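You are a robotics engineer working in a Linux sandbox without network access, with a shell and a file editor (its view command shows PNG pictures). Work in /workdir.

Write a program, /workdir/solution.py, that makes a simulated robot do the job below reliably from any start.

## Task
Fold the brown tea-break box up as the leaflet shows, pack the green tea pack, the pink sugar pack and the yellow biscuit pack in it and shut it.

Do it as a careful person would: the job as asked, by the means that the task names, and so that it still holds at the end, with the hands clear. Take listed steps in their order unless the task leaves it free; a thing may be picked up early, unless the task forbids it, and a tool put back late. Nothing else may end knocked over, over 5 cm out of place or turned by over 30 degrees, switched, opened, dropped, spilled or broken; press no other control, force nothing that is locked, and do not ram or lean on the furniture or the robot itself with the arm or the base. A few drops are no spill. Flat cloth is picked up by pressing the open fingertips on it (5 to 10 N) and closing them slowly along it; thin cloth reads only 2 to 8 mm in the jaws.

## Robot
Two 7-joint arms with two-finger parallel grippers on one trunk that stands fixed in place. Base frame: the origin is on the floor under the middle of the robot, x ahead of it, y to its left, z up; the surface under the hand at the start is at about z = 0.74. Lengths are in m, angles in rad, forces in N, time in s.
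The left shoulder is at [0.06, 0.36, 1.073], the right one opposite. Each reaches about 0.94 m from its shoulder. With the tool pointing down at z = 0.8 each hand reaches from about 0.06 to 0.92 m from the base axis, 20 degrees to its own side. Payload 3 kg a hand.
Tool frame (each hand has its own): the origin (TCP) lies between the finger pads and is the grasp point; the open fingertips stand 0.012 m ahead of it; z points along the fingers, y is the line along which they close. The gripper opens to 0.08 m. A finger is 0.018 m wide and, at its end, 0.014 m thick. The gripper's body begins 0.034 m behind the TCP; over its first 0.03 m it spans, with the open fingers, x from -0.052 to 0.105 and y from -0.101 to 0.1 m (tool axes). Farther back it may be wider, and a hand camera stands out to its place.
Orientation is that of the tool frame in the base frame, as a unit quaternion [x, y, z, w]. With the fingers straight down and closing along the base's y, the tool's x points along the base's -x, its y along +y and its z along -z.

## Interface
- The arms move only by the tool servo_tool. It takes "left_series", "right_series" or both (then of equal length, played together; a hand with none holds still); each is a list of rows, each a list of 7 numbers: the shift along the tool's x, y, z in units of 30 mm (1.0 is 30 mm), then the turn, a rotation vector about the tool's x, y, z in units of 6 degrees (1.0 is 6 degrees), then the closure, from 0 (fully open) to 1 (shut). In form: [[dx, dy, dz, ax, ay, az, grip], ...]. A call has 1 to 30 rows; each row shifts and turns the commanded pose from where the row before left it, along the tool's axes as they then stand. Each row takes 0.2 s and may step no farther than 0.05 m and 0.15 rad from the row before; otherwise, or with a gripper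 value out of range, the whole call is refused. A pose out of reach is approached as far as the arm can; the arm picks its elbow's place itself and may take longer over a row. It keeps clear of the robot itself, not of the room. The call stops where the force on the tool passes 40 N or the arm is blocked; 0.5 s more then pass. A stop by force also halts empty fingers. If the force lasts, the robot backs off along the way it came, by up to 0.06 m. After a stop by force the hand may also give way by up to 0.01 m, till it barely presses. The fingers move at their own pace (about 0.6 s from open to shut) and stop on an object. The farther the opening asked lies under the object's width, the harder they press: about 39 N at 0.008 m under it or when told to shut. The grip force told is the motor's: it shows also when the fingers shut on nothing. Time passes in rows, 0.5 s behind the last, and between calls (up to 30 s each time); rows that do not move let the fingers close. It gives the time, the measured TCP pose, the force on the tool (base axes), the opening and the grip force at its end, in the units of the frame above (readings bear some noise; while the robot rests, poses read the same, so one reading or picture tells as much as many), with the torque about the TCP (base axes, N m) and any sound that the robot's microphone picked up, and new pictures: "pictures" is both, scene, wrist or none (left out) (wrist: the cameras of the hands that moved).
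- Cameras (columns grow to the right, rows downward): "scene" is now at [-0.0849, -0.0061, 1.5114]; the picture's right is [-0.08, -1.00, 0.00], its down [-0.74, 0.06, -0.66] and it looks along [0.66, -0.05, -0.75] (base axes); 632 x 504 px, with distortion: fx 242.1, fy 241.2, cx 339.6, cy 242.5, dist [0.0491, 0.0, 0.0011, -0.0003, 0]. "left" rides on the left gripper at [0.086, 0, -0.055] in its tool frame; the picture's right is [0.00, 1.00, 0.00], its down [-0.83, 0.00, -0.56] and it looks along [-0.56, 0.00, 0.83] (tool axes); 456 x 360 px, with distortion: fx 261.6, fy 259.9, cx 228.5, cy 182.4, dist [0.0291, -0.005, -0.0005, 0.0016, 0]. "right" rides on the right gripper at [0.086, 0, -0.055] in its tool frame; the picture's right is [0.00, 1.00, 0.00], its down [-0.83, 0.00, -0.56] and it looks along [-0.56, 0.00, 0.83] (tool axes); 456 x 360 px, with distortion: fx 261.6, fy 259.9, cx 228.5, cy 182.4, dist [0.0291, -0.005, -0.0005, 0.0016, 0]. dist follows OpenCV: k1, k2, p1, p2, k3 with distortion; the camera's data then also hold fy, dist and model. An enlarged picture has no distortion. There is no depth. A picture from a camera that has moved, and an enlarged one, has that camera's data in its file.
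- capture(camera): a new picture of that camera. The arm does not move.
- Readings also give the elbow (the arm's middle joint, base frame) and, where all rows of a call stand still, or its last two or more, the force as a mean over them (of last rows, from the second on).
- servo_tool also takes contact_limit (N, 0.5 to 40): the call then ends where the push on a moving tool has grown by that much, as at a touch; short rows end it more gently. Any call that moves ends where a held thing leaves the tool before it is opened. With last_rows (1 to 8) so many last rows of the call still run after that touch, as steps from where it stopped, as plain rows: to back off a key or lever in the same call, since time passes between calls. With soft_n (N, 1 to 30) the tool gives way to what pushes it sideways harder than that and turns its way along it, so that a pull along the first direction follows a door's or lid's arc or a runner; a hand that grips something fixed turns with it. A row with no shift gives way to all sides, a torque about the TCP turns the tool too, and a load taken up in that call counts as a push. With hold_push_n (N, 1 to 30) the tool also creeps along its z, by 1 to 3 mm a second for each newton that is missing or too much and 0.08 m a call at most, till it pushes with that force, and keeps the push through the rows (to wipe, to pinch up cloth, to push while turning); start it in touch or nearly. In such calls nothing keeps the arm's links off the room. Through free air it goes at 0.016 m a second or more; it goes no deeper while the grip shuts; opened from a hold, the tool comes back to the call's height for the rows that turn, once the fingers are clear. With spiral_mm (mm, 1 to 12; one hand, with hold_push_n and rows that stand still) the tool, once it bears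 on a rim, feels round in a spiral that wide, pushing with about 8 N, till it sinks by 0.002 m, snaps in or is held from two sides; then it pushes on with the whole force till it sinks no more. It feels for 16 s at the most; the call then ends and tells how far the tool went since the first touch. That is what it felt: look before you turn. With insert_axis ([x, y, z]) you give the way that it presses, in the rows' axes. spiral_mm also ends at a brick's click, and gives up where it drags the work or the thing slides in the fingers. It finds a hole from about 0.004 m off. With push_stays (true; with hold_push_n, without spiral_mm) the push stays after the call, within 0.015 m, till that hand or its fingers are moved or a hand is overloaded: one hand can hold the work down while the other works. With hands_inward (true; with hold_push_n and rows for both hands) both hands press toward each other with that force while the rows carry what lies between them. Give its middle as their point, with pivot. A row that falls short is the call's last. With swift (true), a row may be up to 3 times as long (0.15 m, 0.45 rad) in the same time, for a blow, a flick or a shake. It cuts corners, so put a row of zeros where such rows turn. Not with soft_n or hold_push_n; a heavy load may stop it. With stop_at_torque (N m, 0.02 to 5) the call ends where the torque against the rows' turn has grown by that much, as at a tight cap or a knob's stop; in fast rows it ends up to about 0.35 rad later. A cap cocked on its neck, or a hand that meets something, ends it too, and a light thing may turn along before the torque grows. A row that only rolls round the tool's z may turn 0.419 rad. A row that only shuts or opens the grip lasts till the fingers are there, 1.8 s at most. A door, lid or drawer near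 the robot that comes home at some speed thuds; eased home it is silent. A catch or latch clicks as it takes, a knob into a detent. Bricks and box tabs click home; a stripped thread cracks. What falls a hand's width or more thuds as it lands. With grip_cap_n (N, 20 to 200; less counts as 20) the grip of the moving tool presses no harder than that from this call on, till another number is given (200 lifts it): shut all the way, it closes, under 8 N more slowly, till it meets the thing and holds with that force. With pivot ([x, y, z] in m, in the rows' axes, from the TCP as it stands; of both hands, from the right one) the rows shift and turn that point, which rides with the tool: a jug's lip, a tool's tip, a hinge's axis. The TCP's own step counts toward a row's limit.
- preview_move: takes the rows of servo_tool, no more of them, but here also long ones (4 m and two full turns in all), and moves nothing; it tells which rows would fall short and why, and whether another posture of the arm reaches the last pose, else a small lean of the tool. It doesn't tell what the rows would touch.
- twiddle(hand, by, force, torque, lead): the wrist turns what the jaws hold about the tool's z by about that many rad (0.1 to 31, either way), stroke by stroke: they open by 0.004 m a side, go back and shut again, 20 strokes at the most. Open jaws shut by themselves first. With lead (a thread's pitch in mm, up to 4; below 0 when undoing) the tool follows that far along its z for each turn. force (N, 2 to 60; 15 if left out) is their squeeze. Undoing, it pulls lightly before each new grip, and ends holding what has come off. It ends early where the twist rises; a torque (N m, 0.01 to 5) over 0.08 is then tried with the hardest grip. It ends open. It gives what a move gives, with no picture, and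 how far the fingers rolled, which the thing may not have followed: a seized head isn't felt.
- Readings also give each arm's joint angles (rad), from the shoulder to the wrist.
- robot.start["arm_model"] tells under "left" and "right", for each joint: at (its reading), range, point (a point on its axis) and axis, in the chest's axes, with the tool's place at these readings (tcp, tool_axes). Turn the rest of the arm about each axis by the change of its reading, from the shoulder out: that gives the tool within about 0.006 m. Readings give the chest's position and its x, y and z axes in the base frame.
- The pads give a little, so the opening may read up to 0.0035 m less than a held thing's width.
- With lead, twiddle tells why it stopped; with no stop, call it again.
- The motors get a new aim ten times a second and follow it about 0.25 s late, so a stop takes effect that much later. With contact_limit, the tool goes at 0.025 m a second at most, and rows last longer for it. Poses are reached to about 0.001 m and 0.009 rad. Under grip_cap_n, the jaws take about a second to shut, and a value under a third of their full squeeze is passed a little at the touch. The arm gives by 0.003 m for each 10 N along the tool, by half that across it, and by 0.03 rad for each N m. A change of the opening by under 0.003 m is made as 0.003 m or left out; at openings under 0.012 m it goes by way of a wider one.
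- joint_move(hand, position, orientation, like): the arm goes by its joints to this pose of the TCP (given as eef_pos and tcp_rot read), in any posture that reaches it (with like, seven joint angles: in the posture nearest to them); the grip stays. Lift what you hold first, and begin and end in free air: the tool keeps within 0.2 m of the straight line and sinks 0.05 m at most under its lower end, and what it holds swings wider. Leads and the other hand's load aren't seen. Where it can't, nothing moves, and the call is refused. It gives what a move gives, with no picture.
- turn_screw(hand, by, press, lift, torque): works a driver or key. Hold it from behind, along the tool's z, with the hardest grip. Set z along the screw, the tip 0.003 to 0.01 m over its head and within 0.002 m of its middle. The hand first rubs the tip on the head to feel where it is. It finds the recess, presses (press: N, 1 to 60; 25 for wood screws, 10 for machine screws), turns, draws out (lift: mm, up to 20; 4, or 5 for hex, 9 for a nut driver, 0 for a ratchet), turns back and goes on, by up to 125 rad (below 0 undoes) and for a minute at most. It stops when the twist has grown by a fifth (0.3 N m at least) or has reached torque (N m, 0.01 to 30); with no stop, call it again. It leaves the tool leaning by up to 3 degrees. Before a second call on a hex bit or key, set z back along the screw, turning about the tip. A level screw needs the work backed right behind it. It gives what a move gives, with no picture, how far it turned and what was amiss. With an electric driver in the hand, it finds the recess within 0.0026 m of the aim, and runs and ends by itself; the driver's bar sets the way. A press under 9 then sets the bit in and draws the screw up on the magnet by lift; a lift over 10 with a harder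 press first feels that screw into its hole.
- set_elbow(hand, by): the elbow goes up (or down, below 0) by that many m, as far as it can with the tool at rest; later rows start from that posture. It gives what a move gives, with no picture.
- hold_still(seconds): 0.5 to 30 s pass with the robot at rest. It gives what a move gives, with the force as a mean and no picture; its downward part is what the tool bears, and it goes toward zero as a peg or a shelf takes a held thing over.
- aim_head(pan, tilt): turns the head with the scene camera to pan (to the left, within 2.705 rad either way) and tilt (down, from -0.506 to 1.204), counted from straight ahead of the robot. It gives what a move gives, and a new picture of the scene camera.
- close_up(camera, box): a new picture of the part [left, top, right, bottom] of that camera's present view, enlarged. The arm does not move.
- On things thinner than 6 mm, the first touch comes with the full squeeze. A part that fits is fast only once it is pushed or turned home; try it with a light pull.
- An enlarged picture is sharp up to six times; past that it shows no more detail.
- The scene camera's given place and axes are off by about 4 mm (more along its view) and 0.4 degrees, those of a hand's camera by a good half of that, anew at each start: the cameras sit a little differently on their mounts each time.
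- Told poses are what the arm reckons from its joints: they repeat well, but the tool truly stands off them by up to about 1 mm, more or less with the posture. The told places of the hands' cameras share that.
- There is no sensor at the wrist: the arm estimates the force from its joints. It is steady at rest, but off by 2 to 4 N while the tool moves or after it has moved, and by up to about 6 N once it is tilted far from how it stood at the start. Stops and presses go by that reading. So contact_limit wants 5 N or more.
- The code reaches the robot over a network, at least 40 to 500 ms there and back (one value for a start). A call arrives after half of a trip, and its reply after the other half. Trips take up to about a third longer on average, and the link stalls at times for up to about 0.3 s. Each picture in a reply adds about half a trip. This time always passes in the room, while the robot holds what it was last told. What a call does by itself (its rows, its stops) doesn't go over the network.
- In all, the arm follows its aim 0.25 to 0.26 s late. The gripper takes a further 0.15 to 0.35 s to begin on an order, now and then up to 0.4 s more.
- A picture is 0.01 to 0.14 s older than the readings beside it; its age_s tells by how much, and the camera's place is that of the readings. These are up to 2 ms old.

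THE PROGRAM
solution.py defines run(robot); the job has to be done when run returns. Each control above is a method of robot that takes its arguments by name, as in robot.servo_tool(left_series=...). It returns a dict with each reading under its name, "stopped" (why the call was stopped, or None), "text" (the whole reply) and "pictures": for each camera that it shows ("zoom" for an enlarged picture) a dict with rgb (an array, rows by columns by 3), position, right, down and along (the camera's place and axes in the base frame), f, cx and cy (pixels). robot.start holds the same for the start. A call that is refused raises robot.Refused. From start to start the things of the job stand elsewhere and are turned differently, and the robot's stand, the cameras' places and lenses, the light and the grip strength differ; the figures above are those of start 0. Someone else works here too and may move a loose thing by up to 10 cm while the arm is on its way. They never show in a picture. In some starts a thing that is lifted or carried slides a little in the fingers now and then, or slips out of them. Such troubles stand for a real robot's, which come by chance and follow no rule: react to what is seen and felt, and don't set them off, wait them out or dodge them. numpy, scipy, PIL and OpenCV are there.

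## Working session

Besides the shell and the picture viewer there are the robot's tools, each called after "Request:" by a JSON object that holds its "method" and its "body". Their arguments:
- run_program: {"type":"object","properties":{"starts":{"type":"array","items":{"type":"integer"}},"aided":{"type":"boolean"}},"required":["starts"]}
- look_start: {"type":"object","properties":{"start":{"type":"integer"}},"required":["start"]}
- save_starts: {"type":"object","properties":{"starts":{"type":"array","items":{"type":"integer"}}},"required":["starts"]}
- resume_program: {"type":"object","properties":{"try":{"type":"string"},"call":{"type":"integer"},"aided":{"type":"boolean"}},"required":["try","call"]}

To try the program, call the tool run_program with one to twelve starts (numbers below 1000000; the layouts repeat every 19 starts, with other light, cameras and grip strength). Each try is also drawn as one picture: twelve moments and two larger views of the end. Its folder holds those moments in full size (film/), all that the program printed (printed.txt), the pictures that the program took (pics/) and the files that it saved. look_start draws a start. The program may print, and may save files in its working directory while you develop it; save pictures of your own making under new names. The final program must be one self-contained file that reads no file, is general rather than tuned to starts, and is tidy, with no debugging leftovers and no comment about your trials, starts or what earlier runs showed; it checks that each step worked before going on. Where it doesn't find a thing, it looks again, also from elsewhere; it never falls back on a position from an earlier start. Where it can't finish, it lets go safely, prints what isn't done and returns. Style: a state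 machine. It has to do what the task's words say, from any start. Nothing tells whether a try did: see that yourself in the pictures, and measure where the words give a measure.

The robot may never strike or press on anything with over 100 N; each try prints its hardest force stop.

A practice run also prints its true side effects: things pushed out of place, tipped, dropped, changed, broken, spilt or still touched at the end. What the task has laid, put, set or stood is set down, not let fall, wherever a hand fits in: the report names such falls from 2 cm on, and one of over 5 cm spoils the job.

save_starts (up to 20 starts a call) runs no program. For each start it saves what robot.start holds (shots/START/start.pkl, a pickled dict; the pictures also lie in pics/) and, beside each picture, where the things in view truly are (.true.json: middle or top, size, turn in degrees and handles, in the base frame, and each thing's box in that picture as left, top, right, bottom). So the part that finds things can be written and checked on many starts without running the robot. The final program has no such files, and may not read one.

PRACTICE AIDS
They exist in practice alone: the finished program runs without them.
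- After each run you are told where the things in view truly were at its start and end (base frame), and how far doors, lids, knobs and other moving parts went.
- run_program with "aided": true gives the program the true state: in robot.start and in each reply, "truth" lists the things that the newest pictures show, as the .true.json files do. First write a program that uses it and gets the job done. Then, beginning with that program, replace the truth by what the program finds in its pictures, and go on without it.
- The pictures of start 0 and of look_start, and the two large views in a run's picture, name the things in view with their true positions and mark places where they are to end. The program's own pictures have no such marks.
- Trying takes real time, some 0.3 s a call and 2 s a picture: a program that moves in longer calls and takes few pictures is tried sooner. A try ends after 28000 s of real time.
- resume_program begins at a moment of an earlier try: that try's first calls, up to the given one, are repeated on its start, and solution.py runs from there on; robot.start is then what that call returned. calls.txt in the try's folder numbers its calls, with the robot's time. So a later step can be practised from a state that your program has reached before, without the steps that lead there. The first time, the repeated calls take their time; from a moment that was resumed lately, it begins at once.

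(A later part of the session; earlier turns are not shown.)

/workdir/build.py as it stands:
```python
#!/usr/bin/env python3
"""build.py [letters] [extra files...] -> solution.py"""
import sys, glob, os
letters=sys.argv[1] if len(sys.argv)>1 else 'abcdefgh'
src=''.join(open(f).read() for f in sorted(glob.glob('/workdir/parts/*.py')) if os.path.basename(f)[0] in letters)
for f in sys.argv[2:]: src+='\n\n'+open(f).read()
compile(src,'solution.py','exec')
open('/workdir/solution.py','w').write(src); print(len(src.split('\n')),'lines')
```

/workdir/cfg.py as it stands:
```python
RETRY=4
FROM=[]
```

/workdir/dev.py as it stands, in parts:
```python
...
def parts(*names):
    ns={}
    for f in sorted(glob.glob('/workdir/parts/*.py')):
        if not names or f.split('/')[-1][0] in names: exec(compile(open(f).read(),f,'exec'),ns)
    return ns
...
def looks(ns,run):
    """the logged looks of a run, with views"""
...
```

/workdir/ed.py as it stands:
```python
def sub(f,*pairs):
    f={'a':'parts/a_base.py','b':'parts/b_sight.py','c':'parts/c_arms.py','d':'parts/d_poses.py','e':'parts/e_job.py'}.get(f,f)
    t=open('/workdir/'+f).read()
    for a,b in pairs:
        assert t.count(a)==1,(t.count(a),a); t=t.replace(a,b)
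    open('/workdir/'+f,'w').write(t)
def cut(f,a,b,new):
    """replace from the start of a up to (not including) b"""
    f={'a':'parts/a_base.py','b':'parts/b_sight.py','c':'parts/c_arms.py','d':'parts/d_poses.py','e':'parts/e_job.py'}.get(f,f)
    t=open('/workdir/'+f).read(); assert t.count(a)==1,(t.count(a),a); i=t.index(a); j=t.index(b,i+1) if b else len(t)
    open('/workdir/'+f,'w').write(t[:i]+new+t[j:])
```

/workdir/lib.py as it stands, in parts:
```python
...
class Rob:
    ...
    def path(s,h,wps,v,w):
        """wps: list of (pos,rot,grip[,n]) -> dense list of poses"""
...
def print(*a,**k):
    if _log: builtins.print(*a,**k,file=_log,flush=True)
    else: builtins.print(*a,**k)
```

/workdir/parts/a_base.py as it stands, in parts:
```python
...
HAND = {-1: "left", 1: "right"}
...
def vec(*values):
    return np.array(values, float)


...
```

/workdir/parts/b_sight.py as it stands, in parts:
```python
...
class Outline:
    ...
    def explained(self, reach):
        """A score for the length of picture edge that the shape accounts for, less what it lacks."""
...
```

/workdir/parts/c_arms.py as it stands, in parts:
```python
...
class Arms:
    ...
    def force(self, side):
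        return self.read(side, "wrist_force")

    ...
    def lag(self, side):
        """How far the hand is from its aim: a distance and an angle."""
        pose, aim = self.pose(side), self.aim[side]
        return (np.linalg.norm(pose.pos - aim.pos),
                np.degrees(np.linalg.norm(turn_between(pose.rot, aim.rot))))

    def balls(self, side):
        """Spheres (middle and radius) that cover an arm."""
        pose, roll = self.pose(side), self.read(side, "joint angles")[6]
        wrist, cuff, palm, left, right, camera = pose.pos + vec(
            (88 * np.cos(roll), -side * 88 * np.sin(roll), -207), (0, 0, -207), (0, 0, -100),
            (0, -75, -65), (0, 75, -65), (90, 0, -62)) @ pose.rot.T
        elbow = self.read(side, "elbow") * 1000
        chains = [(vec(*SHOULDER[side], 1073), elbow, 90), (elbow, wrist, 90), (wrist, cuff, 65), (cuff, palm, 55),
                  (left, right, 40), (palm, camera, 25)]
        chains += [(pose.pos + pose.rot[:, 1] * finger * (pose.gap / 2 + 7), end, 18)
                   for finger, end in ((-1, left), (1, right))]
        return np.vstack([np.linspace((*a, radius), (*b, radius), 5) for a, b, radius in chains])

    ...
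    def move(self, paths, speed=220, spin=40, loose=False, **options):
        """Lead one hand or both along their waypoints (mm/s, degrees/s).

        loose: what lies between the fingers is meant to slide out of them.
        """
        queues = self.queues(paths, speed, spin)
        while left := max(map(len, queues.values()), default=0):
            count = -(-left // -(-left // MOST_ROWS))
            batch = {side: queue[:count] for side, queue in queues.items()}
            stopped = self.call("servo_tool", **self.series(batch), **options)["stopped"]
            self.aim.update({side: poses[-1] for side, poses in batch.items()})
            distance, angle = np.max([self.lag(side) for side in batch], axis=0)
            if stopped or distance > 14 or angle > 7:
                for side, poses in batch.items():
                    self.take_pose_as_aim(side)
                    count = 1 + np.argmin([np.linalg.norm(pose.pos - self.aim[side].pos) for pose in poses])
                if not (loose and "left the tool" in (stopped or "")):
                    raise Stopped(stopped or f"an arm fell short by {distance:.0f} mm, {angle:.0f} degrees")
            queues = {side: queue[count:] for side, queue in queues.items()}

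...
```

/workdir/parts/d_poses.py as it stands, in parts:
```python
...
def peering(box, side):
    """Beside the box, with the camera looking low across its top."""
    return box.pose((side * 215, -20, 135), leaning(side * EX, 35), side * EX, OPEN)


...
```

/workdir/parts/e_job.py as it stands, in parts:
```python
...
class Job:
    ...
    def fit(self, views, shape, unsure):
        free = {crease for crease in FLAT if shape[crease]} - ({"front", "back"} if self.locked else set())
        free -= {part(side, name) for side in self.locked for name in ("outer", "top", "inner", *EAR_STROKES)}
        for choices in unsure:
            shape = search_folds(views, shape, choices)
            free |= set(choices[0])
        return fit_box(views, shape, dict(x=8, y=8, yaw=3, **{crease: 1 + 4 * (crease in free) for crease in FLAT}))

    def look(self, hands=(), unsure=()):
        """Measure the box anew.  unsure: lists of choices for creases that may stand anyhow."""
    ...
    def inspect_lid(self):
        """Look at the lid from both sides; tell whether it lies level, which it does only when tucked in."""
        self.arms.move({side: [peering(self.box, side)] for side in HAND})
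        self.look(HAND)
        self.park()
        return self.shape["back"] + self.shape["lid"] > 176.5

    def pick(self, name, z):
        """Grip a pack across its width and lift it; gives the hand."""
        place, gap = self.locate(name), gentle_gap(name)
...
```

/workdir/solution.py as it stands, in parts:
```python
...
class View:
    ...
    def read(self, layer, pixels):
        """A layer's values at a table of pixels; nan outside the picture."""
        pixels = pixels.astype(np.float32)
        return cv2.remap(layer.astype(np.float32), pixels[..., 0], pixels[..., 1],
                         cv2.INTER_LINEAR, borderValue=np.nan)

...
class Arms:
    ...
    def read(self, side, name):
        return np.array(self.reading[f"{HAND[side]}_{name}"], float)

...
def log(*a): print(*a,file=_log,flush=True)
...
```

```bash
cd /workdir && sed -n '1191p;1324,1325p' solution.py; grep "\[\(5[5-9]\|6[0-9]\|7[0-2]\)\]" runs/102_start129/moves.txt | cut -c1-120; echo; grep "\[\(8[5-9]\|9[0-9]\|10[0-4]\)\]" runs/102_start129/moves.txt | cut -c1-120; echo; grep "\[\(26[7-9]\|27[0-9]\)\]" runs/102_start130/moves.txt | cut -c1-120; grep "heard" runs/102_start130/log.txt;  grep look runs/102_start137/log.txt | tail -3 | cut -c1-130; grep -n "EDGE_WALK" -B2 -A4 parts/d_poses.py | head -30
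```

```text
                arms.go(side, flat(0, bite), speed=12)
                        arms.go(side, jaws(100, z, 6), speed=12)
            arms.go(side, jaws(100, 24, 6), speed=30, loose=True)
   [55] Lclear_table:1531>set_down:1457 r(337.9,14.5,76.3) F(0,0,2) g62.6 j2.8,-0.0,0.3,0.1 e-0.35
   [56] Lclear_table:1533 r(338.2,14.3,176.1) F(-1,-1,0) g62.6 j2.8,0.1,0.6,0.0 e-0.35
   [57] Lclear_table:1534>park:1135 r(338.3,14.3,176.1) F(-1,-1,0) g62.6 j2.8,0.1,0.6,0.0 e-0.35
   [61] Lfront_wall:1548 l(-44.7,-88.4,71.9) F(0,-0,1) g80.0 j2.6,-0.5,0.3,-0.6 e0.30 r(20.1,89.1,75.1) F(2,1,1) g79.8 j
   [65] Lfront_wall:1551>pin:1147 r(20.2,89.8,21.4) F(1,2,0) g79.8 j1.6,0.1,1.2,0.6 e-0.27
   [66] Lfront_wall:1551>pin:1148 r(20.4,89.7,11.7) F(1,2,2) g79.8 j1.6,0.1,1.1,0.6 e-0.27
   [67] Lfront_wall:1551>pin:1150 r(19.6,88.5,7.3) F(4,1,16) g79.8 j1.6,0.1,1.1,0.6 e-0.27
   [68] Lfront_wall:1551>pin:1155 r(19.6,88.6,7.2) F(6,1,23) g79.8 j1.6,0.1,1.1,0.6 e-0.27
   [69] Lfront_wall:1552>catch_edge:1185 l(-42.1,-88.1,15.3) F(-1,0,1) g80.0 j2.5,-0.8,0.2,-0.4 e0.28
   [70] Lfront_wall:1552>catch_edge:1186 l(-41.8,-88.0,5.9) F(-0,1,1) g80.0 j2.5,-0.8,0.2,-0.4 e0.27
   [71] Lfront_wall:1552>catch_edge:1189 l(-41.7,-88.3,2.2) F(-2,0,5) g80.0 j2.5,-0.8,0.2,-0.4 e0.27
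   [72] Lfront_wall:1552>catch_edge:1191 l(-42.2,-84.8,2.1) F(-1,0,0) g80.0 j2.5,-0.8,0.2,-0.4 e0.27

   [85] Lfront_wall:1548 l(-44.8,-87.7,72.2) F(-1,0,0) g80.0 j2.6,-0.5,0.3,-0.6 e0.30 r(20.4,88.8,75.2) F(2,1,1) g79.8 j
   [89] Lfront_wall:1551>pin:1147 r(19.9,89.9,21.3) F(1,3,2) g79.8 j1.6,0.1,1.2,0.6 e-0.27
   [90] Lfront_wall:1551>pin:1148 r(20.0,89.3,11.8) F(1,4,1) g79.8 j1.6,0.1,1.1,0.6 e-0.27
   [91] Lfront_wall:1551>pin:1150 r(19.7,88.4,7.3) F(4,2,16) g79.8 j1.6,0.1,1.1,0.6 e-0.27
   [92] Lfront_wall:1551>pin:1155 r(19.7,88.4,7.2) F(6,1,24) g79.8 j1.6,0.1,1.1,0.6 e-0.27
   [93] Lfront_wall:1552>catch_edge:1185 l(-42.2,-88.6,15.7) F(0,-1,-0) g80.0 j2.5,-0.8,0.2,-0.5 e0.28
   [94] Lfront_wall:1552>catch_edge:1186 l(-42.3,-87.9,5.8) F(0,0,0) g80.0 j2.5,-0.8,0.2,-0.4 e0.27
   [95] Lfront_wall:1552>catch_edge:1189 l(-41.8,-88.5,2.2) F(-1,1,3) g80.0 j2.5,-0.8,0.2,-0.4 e0.27
   [96] Lfront_wall:1552>catch_edge:1191 l(-41.8,-82.2,2.2) F(-2,-5,5) g80.0 j2.5,-0.8,0.2,-0.4 e0.27
   [97] Lfront_wall:1552>catch_edge:1191 l(-42.0,-82.0,2.3) F(-2,-7,3) g80.0 j2.5,-0.8,0.2,-0.4 e0.27
   [98] Lfront_wall:1552>catch_edge:1191 l(-42.0,-82.0,2.3) F(-2,-7,3) g80.0 j2.5,-0.8,0.2,-0.4 e0.27
   [99] Lfront_wall:1552>catch_edge:1191 l(-41.9,-81.9,2.1) F(-2,-9,4) g80.0 j2.5,-0.8,0.2,-0.5 e0.27
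   [100] Lfront_wall:1552>catch_edge:1194 l(-41.9,-81.9,1.9) F(-3,-10,9) g80.0 j2.5,-0.8,0.2,-0.5 e0.27
   [101] Lfront_wall:1552>catch_edge:1196 l(-42.5,-80.5,6.3) F(-4,-7,-0) g80.0 j2.5,-0.8,0.2,-0.5 e0.28
   [102] Lfront_wall:1552>catch_edge:1196 l(-43.0,-78.8,23.2) F(-3,-7,-0) g80.0 j2.5,-0.7,0.3,-0.5 e0.28
   [103] Lfront_wall:1552>catch_edge:1196 l(-44.1,-78.2,21.8) F(-3,-10,-0) g80.0 j2.4,-0.8,0.5,-0.4 e0.26
   [104] Lfront_wall:1552>catch_edge:1196 l(-44.5,-77.9,21.2) F(-4,-9,-1) g80.0 j2.3,-0.8,0.8,-0.3 e0.23

   [267] Lside_walls:1691>lock_wall:1324 r(97.5,-30.7,29.3) F(0,-3,20) g13.8 j2.2,-0.3,0.4,0.8 e-0.27
   [268] Lside_walls:1691>lock_wall:1324 r(97.6,-30.7,29.2) F(2,-5,25) g13.8 j2.2,-0.3,0.4,0.8 e-0.27
   [269] Lside_walls:1691>lock_wall:1324 r(97.6,-30.7,29.2) F(3,-7,28) g13.7 j2.2,-0.3,0.4,0.8 e-0.27
   [270] Lside_walls:1691>lock_wall:1324 r(97.5,-30.3,29.3) F(3,-7,29) g13.5 j2.2,-0.3,0.4,0.8 e-0.27
   [271] Lside_walls:1691>lock_wall:1325 r(99.9,-28.9,20.9) F(2,-2,23) g9.5 j2.2,-0.4,0.4,0.9 e-0.27
   [272] Lside_walls:1691>lock_wall:1328 r(101.1,-30.4,71.3) F(0,0,-1) g30.4 j2.2,-0.3,0.5,0.8 e-0.28
   [273] Lside_walls:1691>lock_wall:1332 r(100.3,-30.7,66.5) F(4,-5,23) g0.0 j2.2,-0.3,0.5,0.8 e-0.28
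   [274] Lside_walls:1691>lock_wall:1333 r(98.8,-29.8,66.2) F(-2,1,2) g9.9 j2.2,-0.3,0.5,0.8 e-0.28
   [275] Lside_walls:1691>lock_wall:1334 r(230.9,-40.3,113.7) F(-1,1,-0) g80.0 j2.5,-0.1,0.5,0.5 e-0.33
   [276] Lside_walls:1673>park:1135 r(231.5,-40.2,127.2) F(-1,2,-0) g80.0 j2.5,-0.1,0.5,0.4 e-0.33
   [278] Lside_walls:1674>drag:1228 l(-16.0,-58.4,39.1) F(-1,-1,-2) g2.9 j2.4,0.1,0.2,-1.1 e0.28
   [279] Lside_walls:1674>drag:1232>seat:1237 l(-65.4,-57.7,34.6) F(-0,-1,-2) g2.9 j2.4,0.1,0.2,-1.1 e0.28
   [227] heard click, click
   [271] heard click, click
  [415] look 1440/1584 d0.7,0.3,0.1 (529,-0,-90) err(-0.3,-1.3,0.0) F=89/90 B=92/90 L=-4/-0 K=23/22 lw=85/84 rw=84 p(-62,4,11)/-0/
  [440] look 3408/4020 d0.2,0.2,0.1 (523,3,-91) err(-1.1,1.6,-0.8) F=90/89 B=92/91 L=42 K=27 lw=90/89 rw=87/89 p(-63,-3,11)/-0/0 y
  [450] look 4468/5340 d0.2,0.2,0.1 (523,2,-91) err(-1.1,0.8,-0.8) F=90/89 B=92/91 L=88 K=84 lw=90/89 rw=87/89 p(-60,2,11)/-0/0 y(
59-# till the other is well under the card, and takes the edge on its face there.
60-# For each step: the base's angle, the hand's lean, the pad's depth, its leading corner and its rock.
61:EDGE_WALK = [(2, 2.6, 0, 1, 0), (7.5, 2.6, 0, 1, 0), (7.5, 2.6, 0.3, 0.5, 13), (7.5, 2.6, 1, 0.4, 26),
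62-             (7.5, 2.6, 2.8, 0, 26), (7.5, 2.6, 7, -1, 26), (7.5, 2.6, 7, -1, 0), (13, 9, 7, 0, 0)]
63-
64-
65-def on_front_wall(box, grip, angle, gap=0, base=0, hand=None):
```

```bash
cd /workdir && grep -n "^def search_folds" -A26 parts/b_sight.py; grep -n "^def fit_box" -A62 parts/b_sight.py | cut -d- -f2-; sed -n 1,60p dev.py | cut -c1-170
```

```text
195:def search_folds(views, shape, choices):
196-    """The shape with that choice of crease angles which the views bear out best."""
197-    return max(({**shape, **choice} for choice in choices),
198-               key=lambda trial: sum(Outline(view, trial).explained(5) for view in views))
199-
200-
201-def brownest_spot(view, z):
202-    """The middle of the largest brown patch on the table."""
203-    xs, ys = np.arange(200, 950, 10), np.arange(-450, 451, 10)
204-    brown = np.nan_to_num(view.from_above(view.brown * ~view.colours["yellow"], xs, ys, z))
205-    brown = cv2.GaussianBlur(np.clip(brown - np.median(brown), 0, 0.3), (0, 0), 8)
206-    i, j = np.unravel_index(brown.argmax(), brown.shape)
207-    return xs[i], ys[j]
208-
209-
210-def pack_corners(name, place):
211-    """The eight corners of a pack; its place is under its middle, with X along its length."""
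212-    return place.world(vec(*product((-0.5, 0.5), (-0.5, 0.5), (0, 1))) * PACKS[name])
213-
214-
215-def find_pack(view, name, z, near=(600, 0), radius=620):
216-    """The place of a pack that lies flat at height z and is wholly in view, or None."""
217-    step, top, eye = 1.5, z + PACKS[name][2], view.eye()
218-    xs, ys = (np.arange(middle - radius, middle + radius, step) for middle in near[:2])
219-    mask = np.uint8(view.from_above(view.colours[name], xs, ys, top) > 0.5)
220-    mask = cv2.morphologyEx(cv2.morphologyEx(mask, cv2.MORPH_CLOSE, np.ones((5, 5))),
221-                            cv2.MORPH_OPEN, np.ones((2, 2)))
136:def fit_box(views, shape, spread, mount_spread=None, reaches=(14, 8, 4, 2.5)):
    """Fit the entries of a shape named in spread, and any cameras' mounts, to the views.

    Gives the shape, the standard error of each entry and, for each panel, the length of its
    outline that was found where the model has it and the length that was looked for.
    """
    shape, mounts, mount_spread = dict(shape), views[0].mounts, mount_spread or {}
    slots = [(shape, key) for key in spread] + [(mounts[c], i) for c in mount_spread for i in range(6)]
    sigma = np.concatenate([list(spread.values()), *mount_spread.values()])
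    prior = vec(*(holder[key] for holder, key in slots))
    values, floor = prior.copy(), vec(*(0 if key in ("base", "back") else -np.inf for _, key in slots))

    def misses(trial):
        for (holder, key), value in zip(slots, trial):
            holder[key] = value
        frames = panel_frames(shape)
        return np.concatenate([outline.misses(frames) for outline in outlines])

    for reach in reaches:
        outlines = [Outline(view, shape) for view in views]
        for outline in outlines:
            outline.match(reach)
        miss = misses(values)
        slope = np.column_stack([(misses(values + 0.01 * e) - miss) / 0.01 for e in np.eye(len(slots))])
        step = np.zeros(len(slots))
        for scale in np.linspace(1.0, 0.3, 6) * reach:
            weight = np.maximum(1 - ((miss + slope @ step) / (scale + 0.8)) ** 2, 0) ** 2 / 1.5 ** 2
            normal = slope.T @ (slope * weight[:, None]) + np.diag(sigma ** -2.0)
            step = np.linalg.solve(normal, (prior - values) / sigma ** 2 - slope.T @ (weight * miss))
        values = np.maximum(values + step, floor)
        miss = misses(values)
    sought = np.concatenate([outline.panel for outline in outlines])
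    found = np.concatenate([outline.panel[outline.seen] for outline in outlines])[np.abs(miss) < 1.6]
    support = {name: 4 * vec((found == i).sum(), (sought == i).sum()) for i, name in enumerate(RIMS)}
    return Fit(shape, dict(zip(spread, np.sqrt(np.diag(np.linalg.inv(normal))))), support)


def search_box(view, shape, shift, swing, pivot=(0, 50, 0)):
    """The shape moved by up to shift, and turned by up to swing, to where the view shows it."""
    outline = Outline(view, shape)
    some = np.flatnonzero(outline.outer)[::3]
    if len(some) < 7:
        return shape
    points, outward = outline.points(panel_frames(shape))[some], outline.out[some] * 8 / outline.grain[some, None]
    centre, brown = place_of(shape).world(pivot), cv2.GaussianBlur(view.brown, (0, 0), 3)
    steps = np.arange(-shift, shift + 1, 10)
    shifts = vec(*((x, y, 0) for x, y in product(steps, steps)))
    best = (-np.inf, None, None)
    for angle in np.arange(-swing, swing + 1, 4):
        pixels = view.project((points - centre) @ turn(EZ, angle).T + centre + shifts[:, None])[0]
        out = outward @ turn(EZ, angle)[:2, :2]
        fall = view.read(brown, pixels - out) - view.read(brown, pixels + out)
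        score = np.clip(np.nan_to_num(fall), -0.3, 0.3).mean(axis=1)
        best = max(best, (score.max(), angle, tuple(shifts[score.argmax()])))
    _, angle, shift = best
    x, y, _ = turn(EZ, angle) @ (place_of(shape).origin - centre) + centre + shift
    return dict(shape, x=x, y=y, yaw=wrap(shape["yaw"] + angle))


def search_folds(views, shape, choices):
    """The shape with that choice of crease angles which the views bear out best."""
    return max(({**shape, **choice} for choice in choices),
               key=lambda trial: sum(Outline(view, trial).explained(5) for view in views))
"""helpers for offline work"""
import sys, json, glob, pickle, numpy as np, cv2
from PIL import Image
np.set_printoptions(precision=1, suppress=True, linewidth=200)
def parts(*names):
    ns={}
    for f in sorted(glob.glob('/workdir/parts/*.py')):
        if not names or f.split('/')[-1][0] in names: exec(compile(open(f).read(),f,'exec'),ns)
    return ns
def pic(f):
    c=json.load(open(f.replace('.png','.json')))
    c={k:(np.array(v) if isinstance(v,list) else v) for k,v in c.items()}
    c['rgb']=np.array(Image.open(f).convert('RGB')); return c
def shot(i): return pickle.load(open(f'/workdir/shots/{i}/start.pkl','rb'))
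def shot_truth(i):
    T=json.load(open(f'/workdir/shots/{i}/pics/000_scene.true.json'))['things']; return T
def true_pose(T):
    b=[t for t in T if t['name'].endswith('tea-break box')]
    if not b: return None
    b=b[0]; yaw=b['yaw']
    return b['centre'][0]*1000,b['centre'][1]*1000,yaw
def sheet(ims,cols,f='/tmp/m.png',w=None):
    ims=[np.dstack([i]*3) if i.ndim==2 else i for i in ims]
    h0,w0=ims[0].shape[:2]
    if w: h0,w0=int(h0*w/w0),w
    ims=[cv2.resize(np.ascontiguousarray(i).astype(np.uint8),(w0,h0),interpolation=cv2.INTER_AREA) for i in ims]
    while len(ims)%cols: ims.append(ims[0]*0)
    Image.fromarray(np.vstack([np.hstack(ims[i:i+cols]) for i in range(0,len(ims),cols)])).save(f)
def overlay(ns,view,shape,reach=2.5,k=2):
    o=ns['Outline'](view,shape); o.match(reach)
    im=cv2.resize(view.picture['rgb'],None,fx=k,fy=k,interpolation=cv2.INTER_CUBIC)
    im=np.clip(im*1.25,0,255).astype(np.uint8)
    for p,s,off,g in zip(o.pixels,o.seen,o.offset,o.grain):
        cv2.circle(im,tuple(np.int32((p*k+(k-1)/2)*8)),8,(0,255,0) if s and abs(off*g)<1.6 else (255,0,0),-1,shift=3)
    return im
PIV={'lid wing':(92,177),'inner wall':(173.1,0),'outer wall':(103.3,0),'wall top':(166.3,0),'back ear':(100,90.5),'front ear':(100,-90.5)}
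def fine_pose(T):
    """x,y,yaw of the flat blank from all hinge pivots"""
    x,y,yaw=true_pose(T); A=[(0,0)];Bp=[(x,y)]
    for t in T:
        n=t['name'][20:]
        for k,p in PIV.items():
            if n.endswith(k) and 'pivot' in t and 'ear' not in k and 'wing' not in k: A.append((p[0]*(1 if n[0]=='r' else -1),p[1])); Bp.append(np.array(t['pivot'][:2])*1
    A=np.array(A,float);Bp=np.array(Bp); a=A-A.mean(0); b=Bp-Bp.mean(0)
    th=np.arctan2((a[:,0]*b[:,1]-a[:,1]*b[:,0]).sum(),(a*b).sum()); R=np.array([[np.cos(th),-np.sin(th)],[np.sin(th),np.cos(th)]])
    return (*(Bp.mean(0)-R@A.mean(0)),np.degrees(th))
def load_views(ns,d,mounts):
    fs=[f for f in sorted(glob.glob(f'/workdir/runs/{d}/pics/*.png')) if '/000' not in f]
    return [ns['View']({'zoom':'scene'}.get(k:=f.split('_')[-1][:-4],k),pic(f),mounts) for f in fs]

def looks(ns,run):
    """the logged looks of a run, with views"""
    d=sorted(glob.glob(f'/workdir/runs/{run}*'))[0]; out=pickle.load(open(d+'/looks.pkl','rb'))
    fs=[f for f in sorted(glob.glob(d+'/pics/*.png')) if '/000' not in f]
    calls=[int(l.split()[0].strip('.:')) for l in open(d+'/calls.txt') if ('close_up' in l or 'capture' in l)]
    calls=calls[-len(fs):]; by=dict(zip(calls,fs))
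    for L in out:
        L['files']=[by[n] for n,c in L['pics']]
        L['views']=lambda L=L:[ns['View'](c,pic(f),{k:v.copy() for k,v in L['mounts'].items()},b) for (n,c),f,b in zip(L['pics'],L['files'],L['balls'])]
    return out
```

```bash
cd /workdir && grep -n "def explained" -A8 parts/b_sight.py; cat > /tmp/lid.py <<'E'
import sys; sys.path.insert(0,'/workdir')
from dev import *
ns=parts()
for run in sorted(glob.glob('/workdir/runs/102*')+glob.glob('/workdir/runs/094*')):
    run=run.split('/')[-1]
    try: Ls=[L for L in looks(ns,run) if 'inspect_lid' in L['where'] or (L['where'].startswith('shut') and any('lid' in c[0] for c in L['unsure']))]
    except Exception as e: print(run,'err',e); continue
    if not Ls: continue
    L=Ls[0]; V=L['views']()
    def scores(shape):
        sc={(l,t):sum(ns['Outline'](v,{**shape,'lid':l,'tuck':t}).explained(5) for v in V) for l in range(0,92,7) for t in (25,60,90)}
        shut=max(v for k,v in sc.items() if k[0]>=84); k=max((k for k in sc if k[0]<80),key=sc.get)
        return f'{shut:.0f} vs {sc[k]:.0f}@{k}'
    print(run,'moved',np.round([L['fit'][k]-L['prior'][k] for k in('x','y','yaw')],1),'lid',round(L['fit']['lid']),'| prior',scores(L['prior']),'| refit',scores(L['fit']),flush=True)
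E
python3 /tmp/lid.py
```

```text
117:    def explained(self, reach):
118-        """A score for the length of picture edge that the shape accounts for, less what it lacks."""
119-        self.match(reach)
120-        spots = (self.pixels + self.out * self.offset[:, None])[self.seen]
121-        marks, radius = np.zeros(self.view.light.shape, np.uint8), 3 / np.median(np.append(self.grain, 1))
122-        for spot in np.int32(spots * 8):
123-            cv2.circle(marks, tuple(spot), int(radius * 8), 1, -1, shift=3)
124-        slack = np.abs(self.offset * self.grain)[self.seen].sum() / reach
125-        return marks.sum() / (2.7 * radius ** 2) - 0.5 * (~self.seen).sum() - 0.3 * slack
094_start39 moved [-3.8  1.1 -0.7] lid 88 | prior 268 vs 242@(42, 25) | refit 452 vs 415@(42, 25)
094_start40 moved [-6.5 -0.5 -0.3] lid 88 | prior 95 vs 84@(63, 25) | refit 446 vs 416@(42, 25)
094_start41 err [Errno 2] No such file or directory: '/workdir/runs/094_start41/looks.pkl'
094_start43 moved [-4.1  0.2 -1. ] lid 88 | prior 232 vs 220@(42, 60) | refit 448 vs 403@(49, 25)
094_start48 moved [-3.4 -1.  -0.9] lid 88 | prior 300 vs 270@(42, 25) | refit 469 vs 418@(42, 25)
094_start49 moved [-5.2 -0.8 -0.5] lid 88 | prior 169 vs 152@(63, 25) | refit 440 vs 379@(42, 25)
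094_start50 moved [-5.9 -0.1 -0.6] lid 88 | prior 119 vs 100@(63, 25) | refit 455 vs 410@(42, 25)
094_start51 moved [-5.6 -0.3 -1.3] lid 88 | prior 200 vs 187@(42, 25) | refit 443 vs 416@(42, 25)
094_start52 moved [-3.6  0.3 -1. ] lid 88 | prior 283 vs 251@(42, 25) | refit 449 vs 401@(49, 25)
094_start54 moved [-5.4  0.  -1.4] lid 87 | prior 173 vs 155@(63, 25) | refit 468 vs 410@(42, 25)
094_start55 moved [-5.5  0.  -0.5] lid 88 | prior 186 vs 183@(42, 25) | refit 437 vs 409@(42, 25)
102_start126 moved [-6.4 -1.1 -0.5] lid 88 | prior 98 vs 55@(63, 25) | refit 460 vs 415@(42, 25)
102_start129 moved [-5.6 -0.6 -0.8] lid 90 | prior 203 vs 190@(63, 25) | refit 447 vs 399@(49, 25)
102_start130 moved [-3.4 -0.7 -0.8] lid 87 | prior 375 vs 327@(49, 25) | refit 427 vs 405@(42, 25)
102_start135 moved [-3.2 -0.2 -0.5] lid 88 | prior 360 vs 327@(42, 25) | refit 448 vs 417@(42, 25)
102_start136 moved [-4.7 -0.1 -1.2] lid 87 | prior 278 vs 246@(42, 25) | refit 463 vs 423@(42, 25)
102_start137 moved [-5.8  2.8 -0.8] lid 42 | prior 138 vs 141@(42, 25) | refit 432 vs 411@(42, 25)
```

```bash
cd /workdir && grep -h "lock_wall:13\(28\|32\|33\)" runs/102_start13[0567]/moves.txt | cut -c1-80; grep -n "def over_wall" -A6 parts/d_poses.py;  grep "\[\(3[0-9]\|4[0-5]\)\].*front_wall" runs/102_start130/moves.txt | cut -c1-100; grep -h "roll_flap" runs/102_start137/moves.txt | head -16| sed 's/ j[-0-9.,]* e[-0-9.]*//g' | cut -c1-140
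```

```text
   [229] Lside_walls:1691>lock_wall:1328 l(-101.0,-31.3,85.7) F(-1,1,-2) g30.4 j
   [230] Lside_walls:1691>lock_wall:1332 l(-100.4,-31.8,71.1) F(-0,0,-1) g0.0 j2
   [231] Lside_walls:1691>lock_wall:1333 l(-99.2,-31.0,66.7) F(0,-5,12) g0.0 j2.
   [272] Lside_walls:1691>lock_wall:1328 r(101.1,-30.4,71.3) F(0,0,-1) g30.4 j2.
   [273] Lside_walls:1691>lock_wall:1332 r(100.3,-30.7,66.5) F(4,-5,23) g0.0 j2.
   [274] Lside_walls:1691>lock_wall:1333 r(98.8,-29.8,66.2) F(-2,1,2) g9.9 j2.2,
   [211] Lside_walls:1691>lock_wall:1328 l(-101.4,-31.1,83.7) F(0,0,0) g30.3 j2.
   [212] Lside_walls:1691>lock_wall:1332 l(-101.1,-30.9,69.0) F(0,1,2) g0.0 j2.2
   [213] Lside_walls:1691>lock_wall:1333 l(-100.1,-31.1,66.4) F(-1,-3,16) g0.0 j
   [249] Lside_walls:1691>lock_wall:1328 r(101.0,-29.5,83.7) F(1,-0,-1) g30.3 j2
   [250] Lside_walls:1691>lock_wall:1332 r(100.0,-29.5,69.6) F(-1,-0,1) g0.0 j2.
   [251] Lside_walls:1691>lock_wall:1333 r(99.3,-29.6,66.4) F(-0,-4,16) g0.0 j2.
   [212] Lside_walls:1691>lock_wall:1328 l(-100.3,-32.0,85.8) F(-0,-1,-0) g30.4 
   [213] Lside_walls:1691>lock_wall:1332 l(-100.4,-31.3,71.3) F(1,1,1) g0.0 j2.2
   [214] Lside_walls:1691>lock_wall:1333 l(-99.5,-31.6,67.0) F(-0,-4,12) g0.0 j2
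   [255] Lside_walls:1691>lock_wall:1328 r(100.4,-30.2,84.3) F(1,-0,1) g30.4 j2.
   [256] Lside_walls:1691>lock_wall:1332 r(100.7,-29.8,69.2) F(-0,-1,0) g0.0 j2.
   [257] Lside_walls:1691>lock_wall:1333 r(99.4,-29.6,66.8) F(-1,-5,16) g0.0 j2.
   [230] Lside_walls:1691>lock_wall:1328 l(-101.4,-29.9,84.8) F(-1,2,-1) g30.3 j
   [231] Lside_walls:1691>lock_wall:1332 l(-100.8,-29.4,71.4) F(-1,1,-1) g0.0 j2
   [232] Lside_walls:1691>lock_wall:1333 l(-100.2,-29.4,66.7) F(-2,-2,11) g0.0 j
   [271] Lside_walls:1691>lock_wall:1328 r(99.4,-31.4,84.7) F(1,-1,-0) g30.3 j2.
   [272] Lside_walls:1691>lock_wall:1332 r(99.3,-30.6,70.5) F(-1,-3,1) g0.0 j2.3
   [273] Lside_walls:1691>lock_wall:1333 r(98.6,-30.9,66.5) F(0,-5,12) g0.0 j2.2
120:def over_wall(box, side, x, z, gap):
121-    return box.pose((side * x, -30, z), -EZ, -EY, gap)
122-
123-
124-def at_wing(box, side, x, y, gap, z=136):
125-    """The hand from the side, closing along Y; the point is the inner corner of the front pad."""
126-    return box.pose((side * x, y, z), leaning(side * EX, 52), side * EX, gap, (-9, side * gap / 2, 12))
   [32] Lfront_wall:1548 l(19.1,88.6,72.1) F(-0,1,-2) g80.0 j2.2,-0.6,0.2,0.4 e0.24 r(-45.5,-87.5,71
   [36] Lfront_wall:1551>pin:1147 l(20.3,87.8,18.2) F(0,1,-1) g80.0 j2.1,-0.7,0.1,0.5 e0.21
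   [37] Lfront_wall:1551>pin:1148 l(20.3,88.1,9.5) F(-0,0,-1) g80.0 j2.1,-0.7,0.1,0.5 e0.21
   [38] Lfront_wall:1551>pin:1150 l(20.2,87.1,5.7) F(1,7,17) g80.0 j2.1,-0.7,0.1,0.5 e0.20
   [39] Lfront_wall:1551>pin:1155 l(20.2,87.1,5.6) F(1,9,23) g80.0 j2.1,-0.7,0.1,0.5 e0.20
   [40] Lfront_wall:1552>catch_edge:1185 r(-42.6,-88.1,15.5) F(-0,-1,2) g80.0 j2.4,-0.1,0.3,-0.4 e-0
   [41] Lfront_wall:1552>catch_edge:1186 r(-42.6,-87.8,5.8) F(1,-1,-1) g80.0 j2.4,-0.1,0.3,-0.4 e-0.
   [42] Lfront_wall:1552>catch_edge:1189 r(-42.3,-88.2,3.0) F(-0,-1,3) g80.0 j2.4,-0.1,0.3,-0.4 e-0.
   [43] Lfront_wall:1552>catch_edge:1191 r(-42.3,-82.9,2.8) F(-0,-9,2) g80.0 j2.4,-0.1,0.3,-0.4 e-0.
   [44] Lfront_wall:1552>catch_edge:1194 r(-42.1,-83.0,2.6) F(-2,-7,6) g80.0 j2.4,-0.1,0.3,-0.4 e-0.
   [45] Lfront_wall:1552>catch_edge:1196 r(-42.2,-82.9,8.2) F(-1,-8,-1) g80.0 j2.4,-0.1,0.3,-0.4 e-0
   [208] Lside_walls:1688>roll_flap:1278 l(-108.8,10.1,91.1) F(-2,1,-0) g0.0
   [209] Lside_walls:1688>roll_flap:1279 l(-108.9,19.9,62.7) F(0,1,-1) g0.0
   [210] Lside_walls:1688>roll_flap:1280 l(-230.5,-39.0,115.6) F(0,0,-2) g79.6
   [211] Lside_walls:1688>roll_flap:1281 l(-279.7,-29.8,22.8) F(1,1,1) g41.5
   [212] Lside_walls:1688>roll_flap:1282 l(-279.6,-30.0,4.2) F(-1,1,0) g41.5 r(67.0,-64.2,57.5) F(0,-2,-1) g2.7
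   [213] Lside_walls:1688>roll_flap:1286 l(-273.3,-30.3,4.1) F(-2,2,-0) g41.5
   [214] Lside_walls:1688>roll_flap:1286 l(-271.9,-30.3,4.2) F(-2,1,-0) g41.5
   [215] Lside_walls:1688>roll_flap:1286 l(-270.4,-29.5,4.4) F(-2,1,0) g41.5
   [216] Lside_walls:1688>roll_flap:1286 l(-269.8,-29.5,4.2) F(-4,1,-0) g41.1
   [217] Lside_walls:1688>roll_flap:1289 l(-267.9,-29.5,4.4) F(-6,1,-0) g40.8 r(67.7,-64.9,34.0) F(5,-5,10) g2.7
   [218] Lside_walls:1688>roll_flap:1292 l(-161.3,-29.8,105.0) F(-2,3,1) g41.5
   [219] Lside_walls:1688>roll_flap:1295 l(-146.5,-29.3,107.2) F(-1,2,2) g41.5 r(66.5,-59.6,34.6) F(1,-5,10) g2.7
   [220] Lside_walls:1688>roll_flap:1297 l(-111.0,-29.9,95.9) F(-3,2,2) g41.5
   [221] Lside_walls:1688>roll_flap:1298 l(-87.8,-30.0,77.1) F(-1,3,3) g50.7
   [254] Lside_walls:1688>roll_flap:1281 r(278.4,-30.1,21.7) F(0,-2,-1) g41.5
   [255] Lside_walls:1688>roll_flap:1282 l(-67.1,-58.9,57.3) F(-2,1,0) g2.7 r(278.5,-30.1,3.8) F(-1,-2,-1) g41.5
```

```bash
cd /workdir; grep -rh -i "commanded" runs/*/printed.txt runs/*/log.txt 2>/dev/null | sed 's/[0-9.]\+/N/g; s/left/H/;s/right/H/' | cut -c1-210 | sort | uniq -c | sort -rn | head -14; grep -rh "fell short" runs/0[7-9]*/log.txt | cut -c1-160 | tail
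```

```text
     22    [N] stopped stopped in row N (H hand): the held thing H the tool; the commanded pose is now the measured one
     13   STOPPED: stopped in row N (H hand): the force on the tool passed its limit at N N (the readings are from after the stop); the commanded pose is now the mea
      8   STOPPED: stopped in row N (H hand): the arm was blocked (hand on something outside); the commanded pose is now the measured one
      8    [N] stopped stopped in row N (H hand): the arm was blocked (forearm on something outside); the commanded pose is now t
      5   STOPPED: stopped in row N (H hand): the force on the tool passed its limit at N N (the readings are from after the stop); the commanded pose is now the me
      5   STOPPED: stopped in row N (H hand): the arm was blocked; the commanded pose is now the measured one
      5   STOPPED: stopped in row N (H hand): the arm was blocked (forearm on the other arm); the commanded pose is now the measured one
      5   STOPPED: stopped in row N (H hand): the arm was blocked (forearm on something outside); the commanded pose is now the measured one
      4   [N] TROUBLE Stopped stopped in row N (H hand): the force on the tool passed its limit at N N (the readings are from after the stop); the commanded pose is now the m @ step:N shut:N lower_lid:N
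      3   [N] TROUBLE Stopped stopped in row N (H hand): the force on the tool passed its limit at N N (the readings are from after the stop); the commanded pose is now the m @ step:N shut:N
      3   STOPPED: stopped in row N (H hand): the arm was blocked (arm near the other arm); the commanded pose is now the measured one
      2    let_go failed stopped in row N (H hand): the arm was blocked (forearm on something outside); the commanded pos ['let_go:N']
      1 stopped in row N (H hand): the force on the tool passed its limit at N N (the readings are from after the stop); the commanded pose is now the measured one
      1 stop stopped in row N (H hand): the force on the tool passed its limit at N N (the readings are from after the stop); the commanded pose is now the measured one
  [142] TROUBLE Stopped an arm fell short by 217 mm, 91 degrees @ step:1566 ears:1358 hold_box:1115 park:1044
  [193] TROUBLE Stopped an arm fell short by 15 mm, 1 degrees @ step:1650 side_walls:1503
  [219] TROUBLE Stopped an arm fell short by 15 mm, 1 degrees @ step:1674 side_walls:1525
```

```bash
cd /workdir && python3 - <<'E'
from ed import sub
sub('c',('''            distance, angle = np.max([self.lag(side) for side in batch], axis=0)
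            if stopped or distance > 14 or angle > 7:
''','''            distance, angle = np.max([self.shortfall(side) for side in batch], axis=0)
            if stopped or distance > 13 or angle > 7:
'''),
('''    def balls(self, side):''','''    def shortfall(self, side):
        """The lag less the arm's give under the force that it bears."""
        return self.lag(side) - vec(0.4 * np.linalg.norm(self.force(side)), 0)

    def balls(self, side):'''))
sub('e',('''        """Look at the lid from both sides; tell whether it lies level, which it does only when tucked in."""
        self.arms.move({side: [peering(self.box, side)] for side in HAND})
        self.look(HAND)
''','''        """Look at the lid from both sides; tell whether it lies level, which it does only when tucked in.

        Shutting slides the box, so the lid's angle is sought again once the box's place is known.
        """
        self.arms.move({side: [peering(self.box, side)] for side in HAND})
        views = self.look(HAND)
        self.shape = self.fit(views, self.shape, self.half_done).shape
'''))
E
for s in 127 135; do echo == $s; python3 - <<E
L=[l.split() for l in open('/workdir/runs/099_start$s/calls.txt')]
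print(' '.join(f"{l[0]}:{float(l[1])-float(p[1]):.1f}{l[3][:2]}" for p,l in list(zip(L,L[1:]))[-102:-26]))
E
done; grep "wings:" runs/102_start135/moves.txt | head -24 | sed 's/ j[-0-9.,]* e[-0-9.]*//g' | cut -c1-110
```

```text
== 127
330:6.6ho 331:2.6se 332:2.4se 333:3.3se 334:2.4se 335:3.6ho 336:1.7se 337:3.1se 338:2.2se 339:0.2cl 340:0.2ca 341:0.2ca 342:1.9se 343:3.4se 344:1.1se 345:2.3jo 346:2.3jo 347:0.1cl 348:4.8se 349:0.1cl 350:0.2ca 351:1.7se 352:2.4se 353:0.8se 354:1.3se 355:1.1se 356:1.1se 357:1.5se 358:3.0se 359:0.1cl 360:0.3ca 361:0.2ca 362:3.0se 363:2.3se 364:3.6se 365:2.8se 366:2.1se 367:2.4jo 368:1.0se 369:3.8se 370:1.1se 371:2.2jo 372:0.2cl 373:4.7se 374:0.1cl 375:0.2ca 376:1.7se 377:2.4se 378:1.0se 379:1.3se 380:1.0se 381:1.2se 382:1.5se 383:3.0se 384:0.2cl 385:0.2ca 386:0.2ca 387:3.0se 388:2.2se 389:3.1se 390:6.6ho 391:2.7se 392:2.1se 393:0.1cl 394:0.3ca 395:0.1ca 396:1.7se 397:3.8se 398:1.2se 399:2.2jo 400:2.3jo 401:0.2cl 402:2.9se 403:0.1cl 404:0.2ca 405:1.3se
== 135
355:0.3cl 356:0.3ca 357:1.8se 358:2.3se 359:1.0se 360:1.4se 361:1.1se 362:1.4se 363:1.5se 364:3.3se 365:0.3cl 366:0.4ca 367:0.3ca 368:3.1se 369:2.4se 370:2.9se 371:6.8ho 372:2.8se 373:3.3se 374:4.0se 375:2.7se 376:3.7ho 377:1.8se 378:2.7se 379:1.7se 380:0.2cl 381:0.4ca 382:0.3ca 383:1.9se 384:3.5se 385:1.2se 386:2.5jo 387:2.3jo 388:0.3cl 389:4.8se 390:0.2cl 391:0.4ca 392:1.7se 393:2.6se 394:0.9se 395:1.4se 396:1.1se 397:1.3se 398:1.7se 399:3.1se 400:0.2cl 401:0.4ca 402:0.3ca 403:3.9se 404:1.2ho 405:0.9se 406:2.3se 407:3.1se 408:6.7ho 409:3.5se 410:1.8se 411:0.3cl 412:0.3ca 413:0.3ca 414:2.1se 415:4.0se 416:1.1se 417:2.3jo 418:2.4jo 419:0.2cl 420:3.1se 421:0.2cl 422:0.3ca 423:1.3se 424:1.3se 425:1.5se 426:4.3se 427:3.2se 428:4.7ho 429:3.1se 430:2.1se
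   [323] Lwings:1739>hold_box:1262>take_front:1214 r(74.0,-57.7,85.3) F(1,1,0) g50.0
   [326] Lwings:1739>hold_box:1262>take_front:1216 r(65.9,-58.8,35.9) F(0,1,2) g50.0
   [327] Lwings:1739>hold_box:1262>take_front:1218 r(66.1,-58.8,36.0) F(1,1,2) g2.7
   [328] Lwings:1739>hold_box:1262>take_front:1222 r(66.2,-58.9,38.6) F(0,1,-1) g2.7
   [329] Lwings:1739>hold_box:1262>take_front:1223>seat:1237 r(65.7,-59.1,35.9) F(1,-0,2) g2.7
   [330] Lwings:1739>hold_box:1263>drag:1228 r(64.3,-63.8,36.1) F(1,2,-2) g2.7
   [331] Lwings:1739>hold_box:1263>drag:1232>seat:1237 r(66.1,-58.7,35.7) F(1,1,-1) g2.7
   [332] Lwings:1739>hold_box:1265 r(65.8,-58.3,35.9) F(4,-2,16) g2.7
   [333] Lwings:1740 l(-214.4,-59.7,115.9) F(-2,3,2) g79.9
   [337] Lwings:1743>pinch_wing:1339 l(-137.5,127.9,130.3) F(1,1,2) g79.9
   [338] Lwings:1743>pinch_wing:1340 l(-104.2,44.3,129.3) F(-0,3,0) g44.9
   [339] Lwings:1743>pinch_wing:1341 l(-77.3,51.9,130.2) F(0,-1,2) g18.4
   [341] Lwings:1743>pinch_wing:1344 l(-195.7,17.3,163.3) F(1,1,1) g36.0
   [342] Lwings:1745>crease_tuck:1355 l(-43.0,58.1,252.9) F(-1,1,1) g40.1
   [343] Lwings:1745>crease_tuck:1356 l(-42.8,57.8,208.3) F(-0,1,1) g2.7
   [344] Lwings:1745>crease_tuck:1357 l(-42.4,81.6,200.0) F(-0,-2,9) g2.7
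   [346] Lwings:1745>crease_tuck:1359 l(-42.5,35.7,205.0) F(1,3,1) g2.7
   [347] Lwings:1745>crease_tuck:1361 l(-180.7,16.3,244.6) F(2,1,0) g29.9
   [348] Lwings:1746 l(-215.1,-60.1,115.3) F(1,1,-0) g79.9
   [352] Lwings:1739>hold_box:1258>release_front:1244 r(66.4,-59.4,34.8) F(1,-0,-3) g2.7
   [353] Lwings:1739>hold_box:1258>release_front:1249 r(215.4,-114.6,115.9) F(-1,2,0) g79.6
   [354] Lwings:1739>hold_box:1259>park:1135 l(-218.9,-61.2,127.8) F(-1,1,-0) g79.9 r(221.4,-108.7,128.7) F(1,
   [358] Lwings:1739>hold_box:1262>take_front:1214 l(-31.8,-58.6,86.4) F(1,1,1) g50.0
   [361] Lwings:1739>hold_box:1262>take_front:1216 l(-29.3,-58.1,36.6) F(0,-1,2) g50.0
```

```bash
cd /workdir && python3 - <<'E'
import glob,re
for d in sorted(glob.glob('runs/094*')+glob.glob('runs/102*')):
    L=open(d+'/log.txt').read().split('\n'); far=[float(l.split()[1]) for l in L if l.startswith('  far')][0]
    room=338 if '102' in d[:9] else 312; out=[]
    for i,l in enumerate(L):
        if ' PLACE_BLANK' in l:
            m=re.search(r'\((-?\d+),(-?\d+),(-?\d+)\)',L[i+1]); out.append(f"{int(m[1])-min(530,far-room):.0f},{m[2]},{m[3]}")
    print(d[5:],far,*out)
E
./build.py abcde; python3 -m pyflakes solution.py; diff versions/v1.py solution.py; awk 'length>120' solution.py | wc -l
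```

```text
094_start39 772.0 1,20,-89
094_start40 818.0 19,-32,116 7,3,-89
094_start41 776.0
094_start42 752.0 5,-67,-65 6,-1,-90
094_start43 774.0 -39,-14,-57 1,0,-90
094_start48 926.0 27,-2,-91
094_start49 812.0 10,-78,-72 0,-1,-90
094_start50 722.0 20,-142,-127 0,1,-90
094_start51 772.0 -23,-4,-62 0,-1,-90
094_start52 736.0 -7,52,-85 0,1,-90
094_start54 822.0 -2,-164,41 0,-0,-90
094_start55 724.0 -30,22,-92 10,0,-90
102_start126 720.0 47,-142,-127 0,-1,-89
102_start129 802.0 12,8,-98 3,1,-90
102_start130 826.0 23,-166,42 18,-0,-90 0,-0,-90
102_start135 824.0 37,-34,116 0,-0,-90
102_start136 782.0 -26,-127,-74 2,-1,-91
102_start137 746.0 34,-66,-65 14,-2,-90 6,-1,-90
1812 lines
609a610,613
>     def shortfall(self, side):
>         """The lag less the arm's give under the force that it bears."""
>         return self.lag(side) - vec(0.4 * np.linalg.norm(self.force(side)), 0)
> 
660,661c664,665
<             distance, angle = np.max([self.lag(side) for side in batch], axis=0)
<             if stopped or distance > 14 or angle > 7:
---
>             distance, angle = np.max([self.shortfall(side) for side in batch], axis=0)
>             if stopped or distance > 13 or angle > 7:
1025a1030,1031
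> # The room that the box and the hands need behind the base's middle, with the lid upright and lying flat.
> ROOM_UPRIGHT, ROOM_FLAT = 215, 338
1060c1066
<     def work_place(self, y=0.0, room=215):
---
>     def work_place(self, y=0.0, room=ROOM_UPRIGHT):
1065c1071
<         return self.work_place(room=312)
---
>         return self.work_place(room=ROOM_FLAT)
1403c1409,1412
<         """Look at the lid from both sides; tell whether it lies level, which it does only when tucked in."""
---
>         """Look at the lid from both sides; tell whether it lies level, which it does only when tucked in.
> 
>         Shutting slides the box, so the lid's angle is sought again once the box's place is known.
>         """
1405c1414,1415
<         self.look(HAND)
---
>         views = self.look(HAND)
>         self.shape = self.fit(views, self.shape, self.half_done).shape
1515c1525
<         places += [self.work_place(y, room) for y in (-50, 50) for room in (215, 312)]
---
>         places += [self.work_place(y, room) for y in (-50, 50) for room in (ROOM_UPRIGHT, ROOM_FLAT)]
1581c1591,1592
<         if abs(wrap(box.yaw - goal.yaw)) < 5 and np.linalg.norm(box.origin - goal.origin) < 30:
---
>         roomy = self.far_limit - box.origin[0] > ROOM_FLAT - 8
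>         if roomy and abs(wrap(box.yaw - goal.yaw)) < 5 and np.linalg.norm(box.origin - goal.origin) < 30:
0
python3.13: No module named pyflakes
```

```bash
cd /workdir && cp solution.py versions/v2.py; python3 -c "import ast;ast.parse(open('solution.py').read())"
```

```text
(no output)
```

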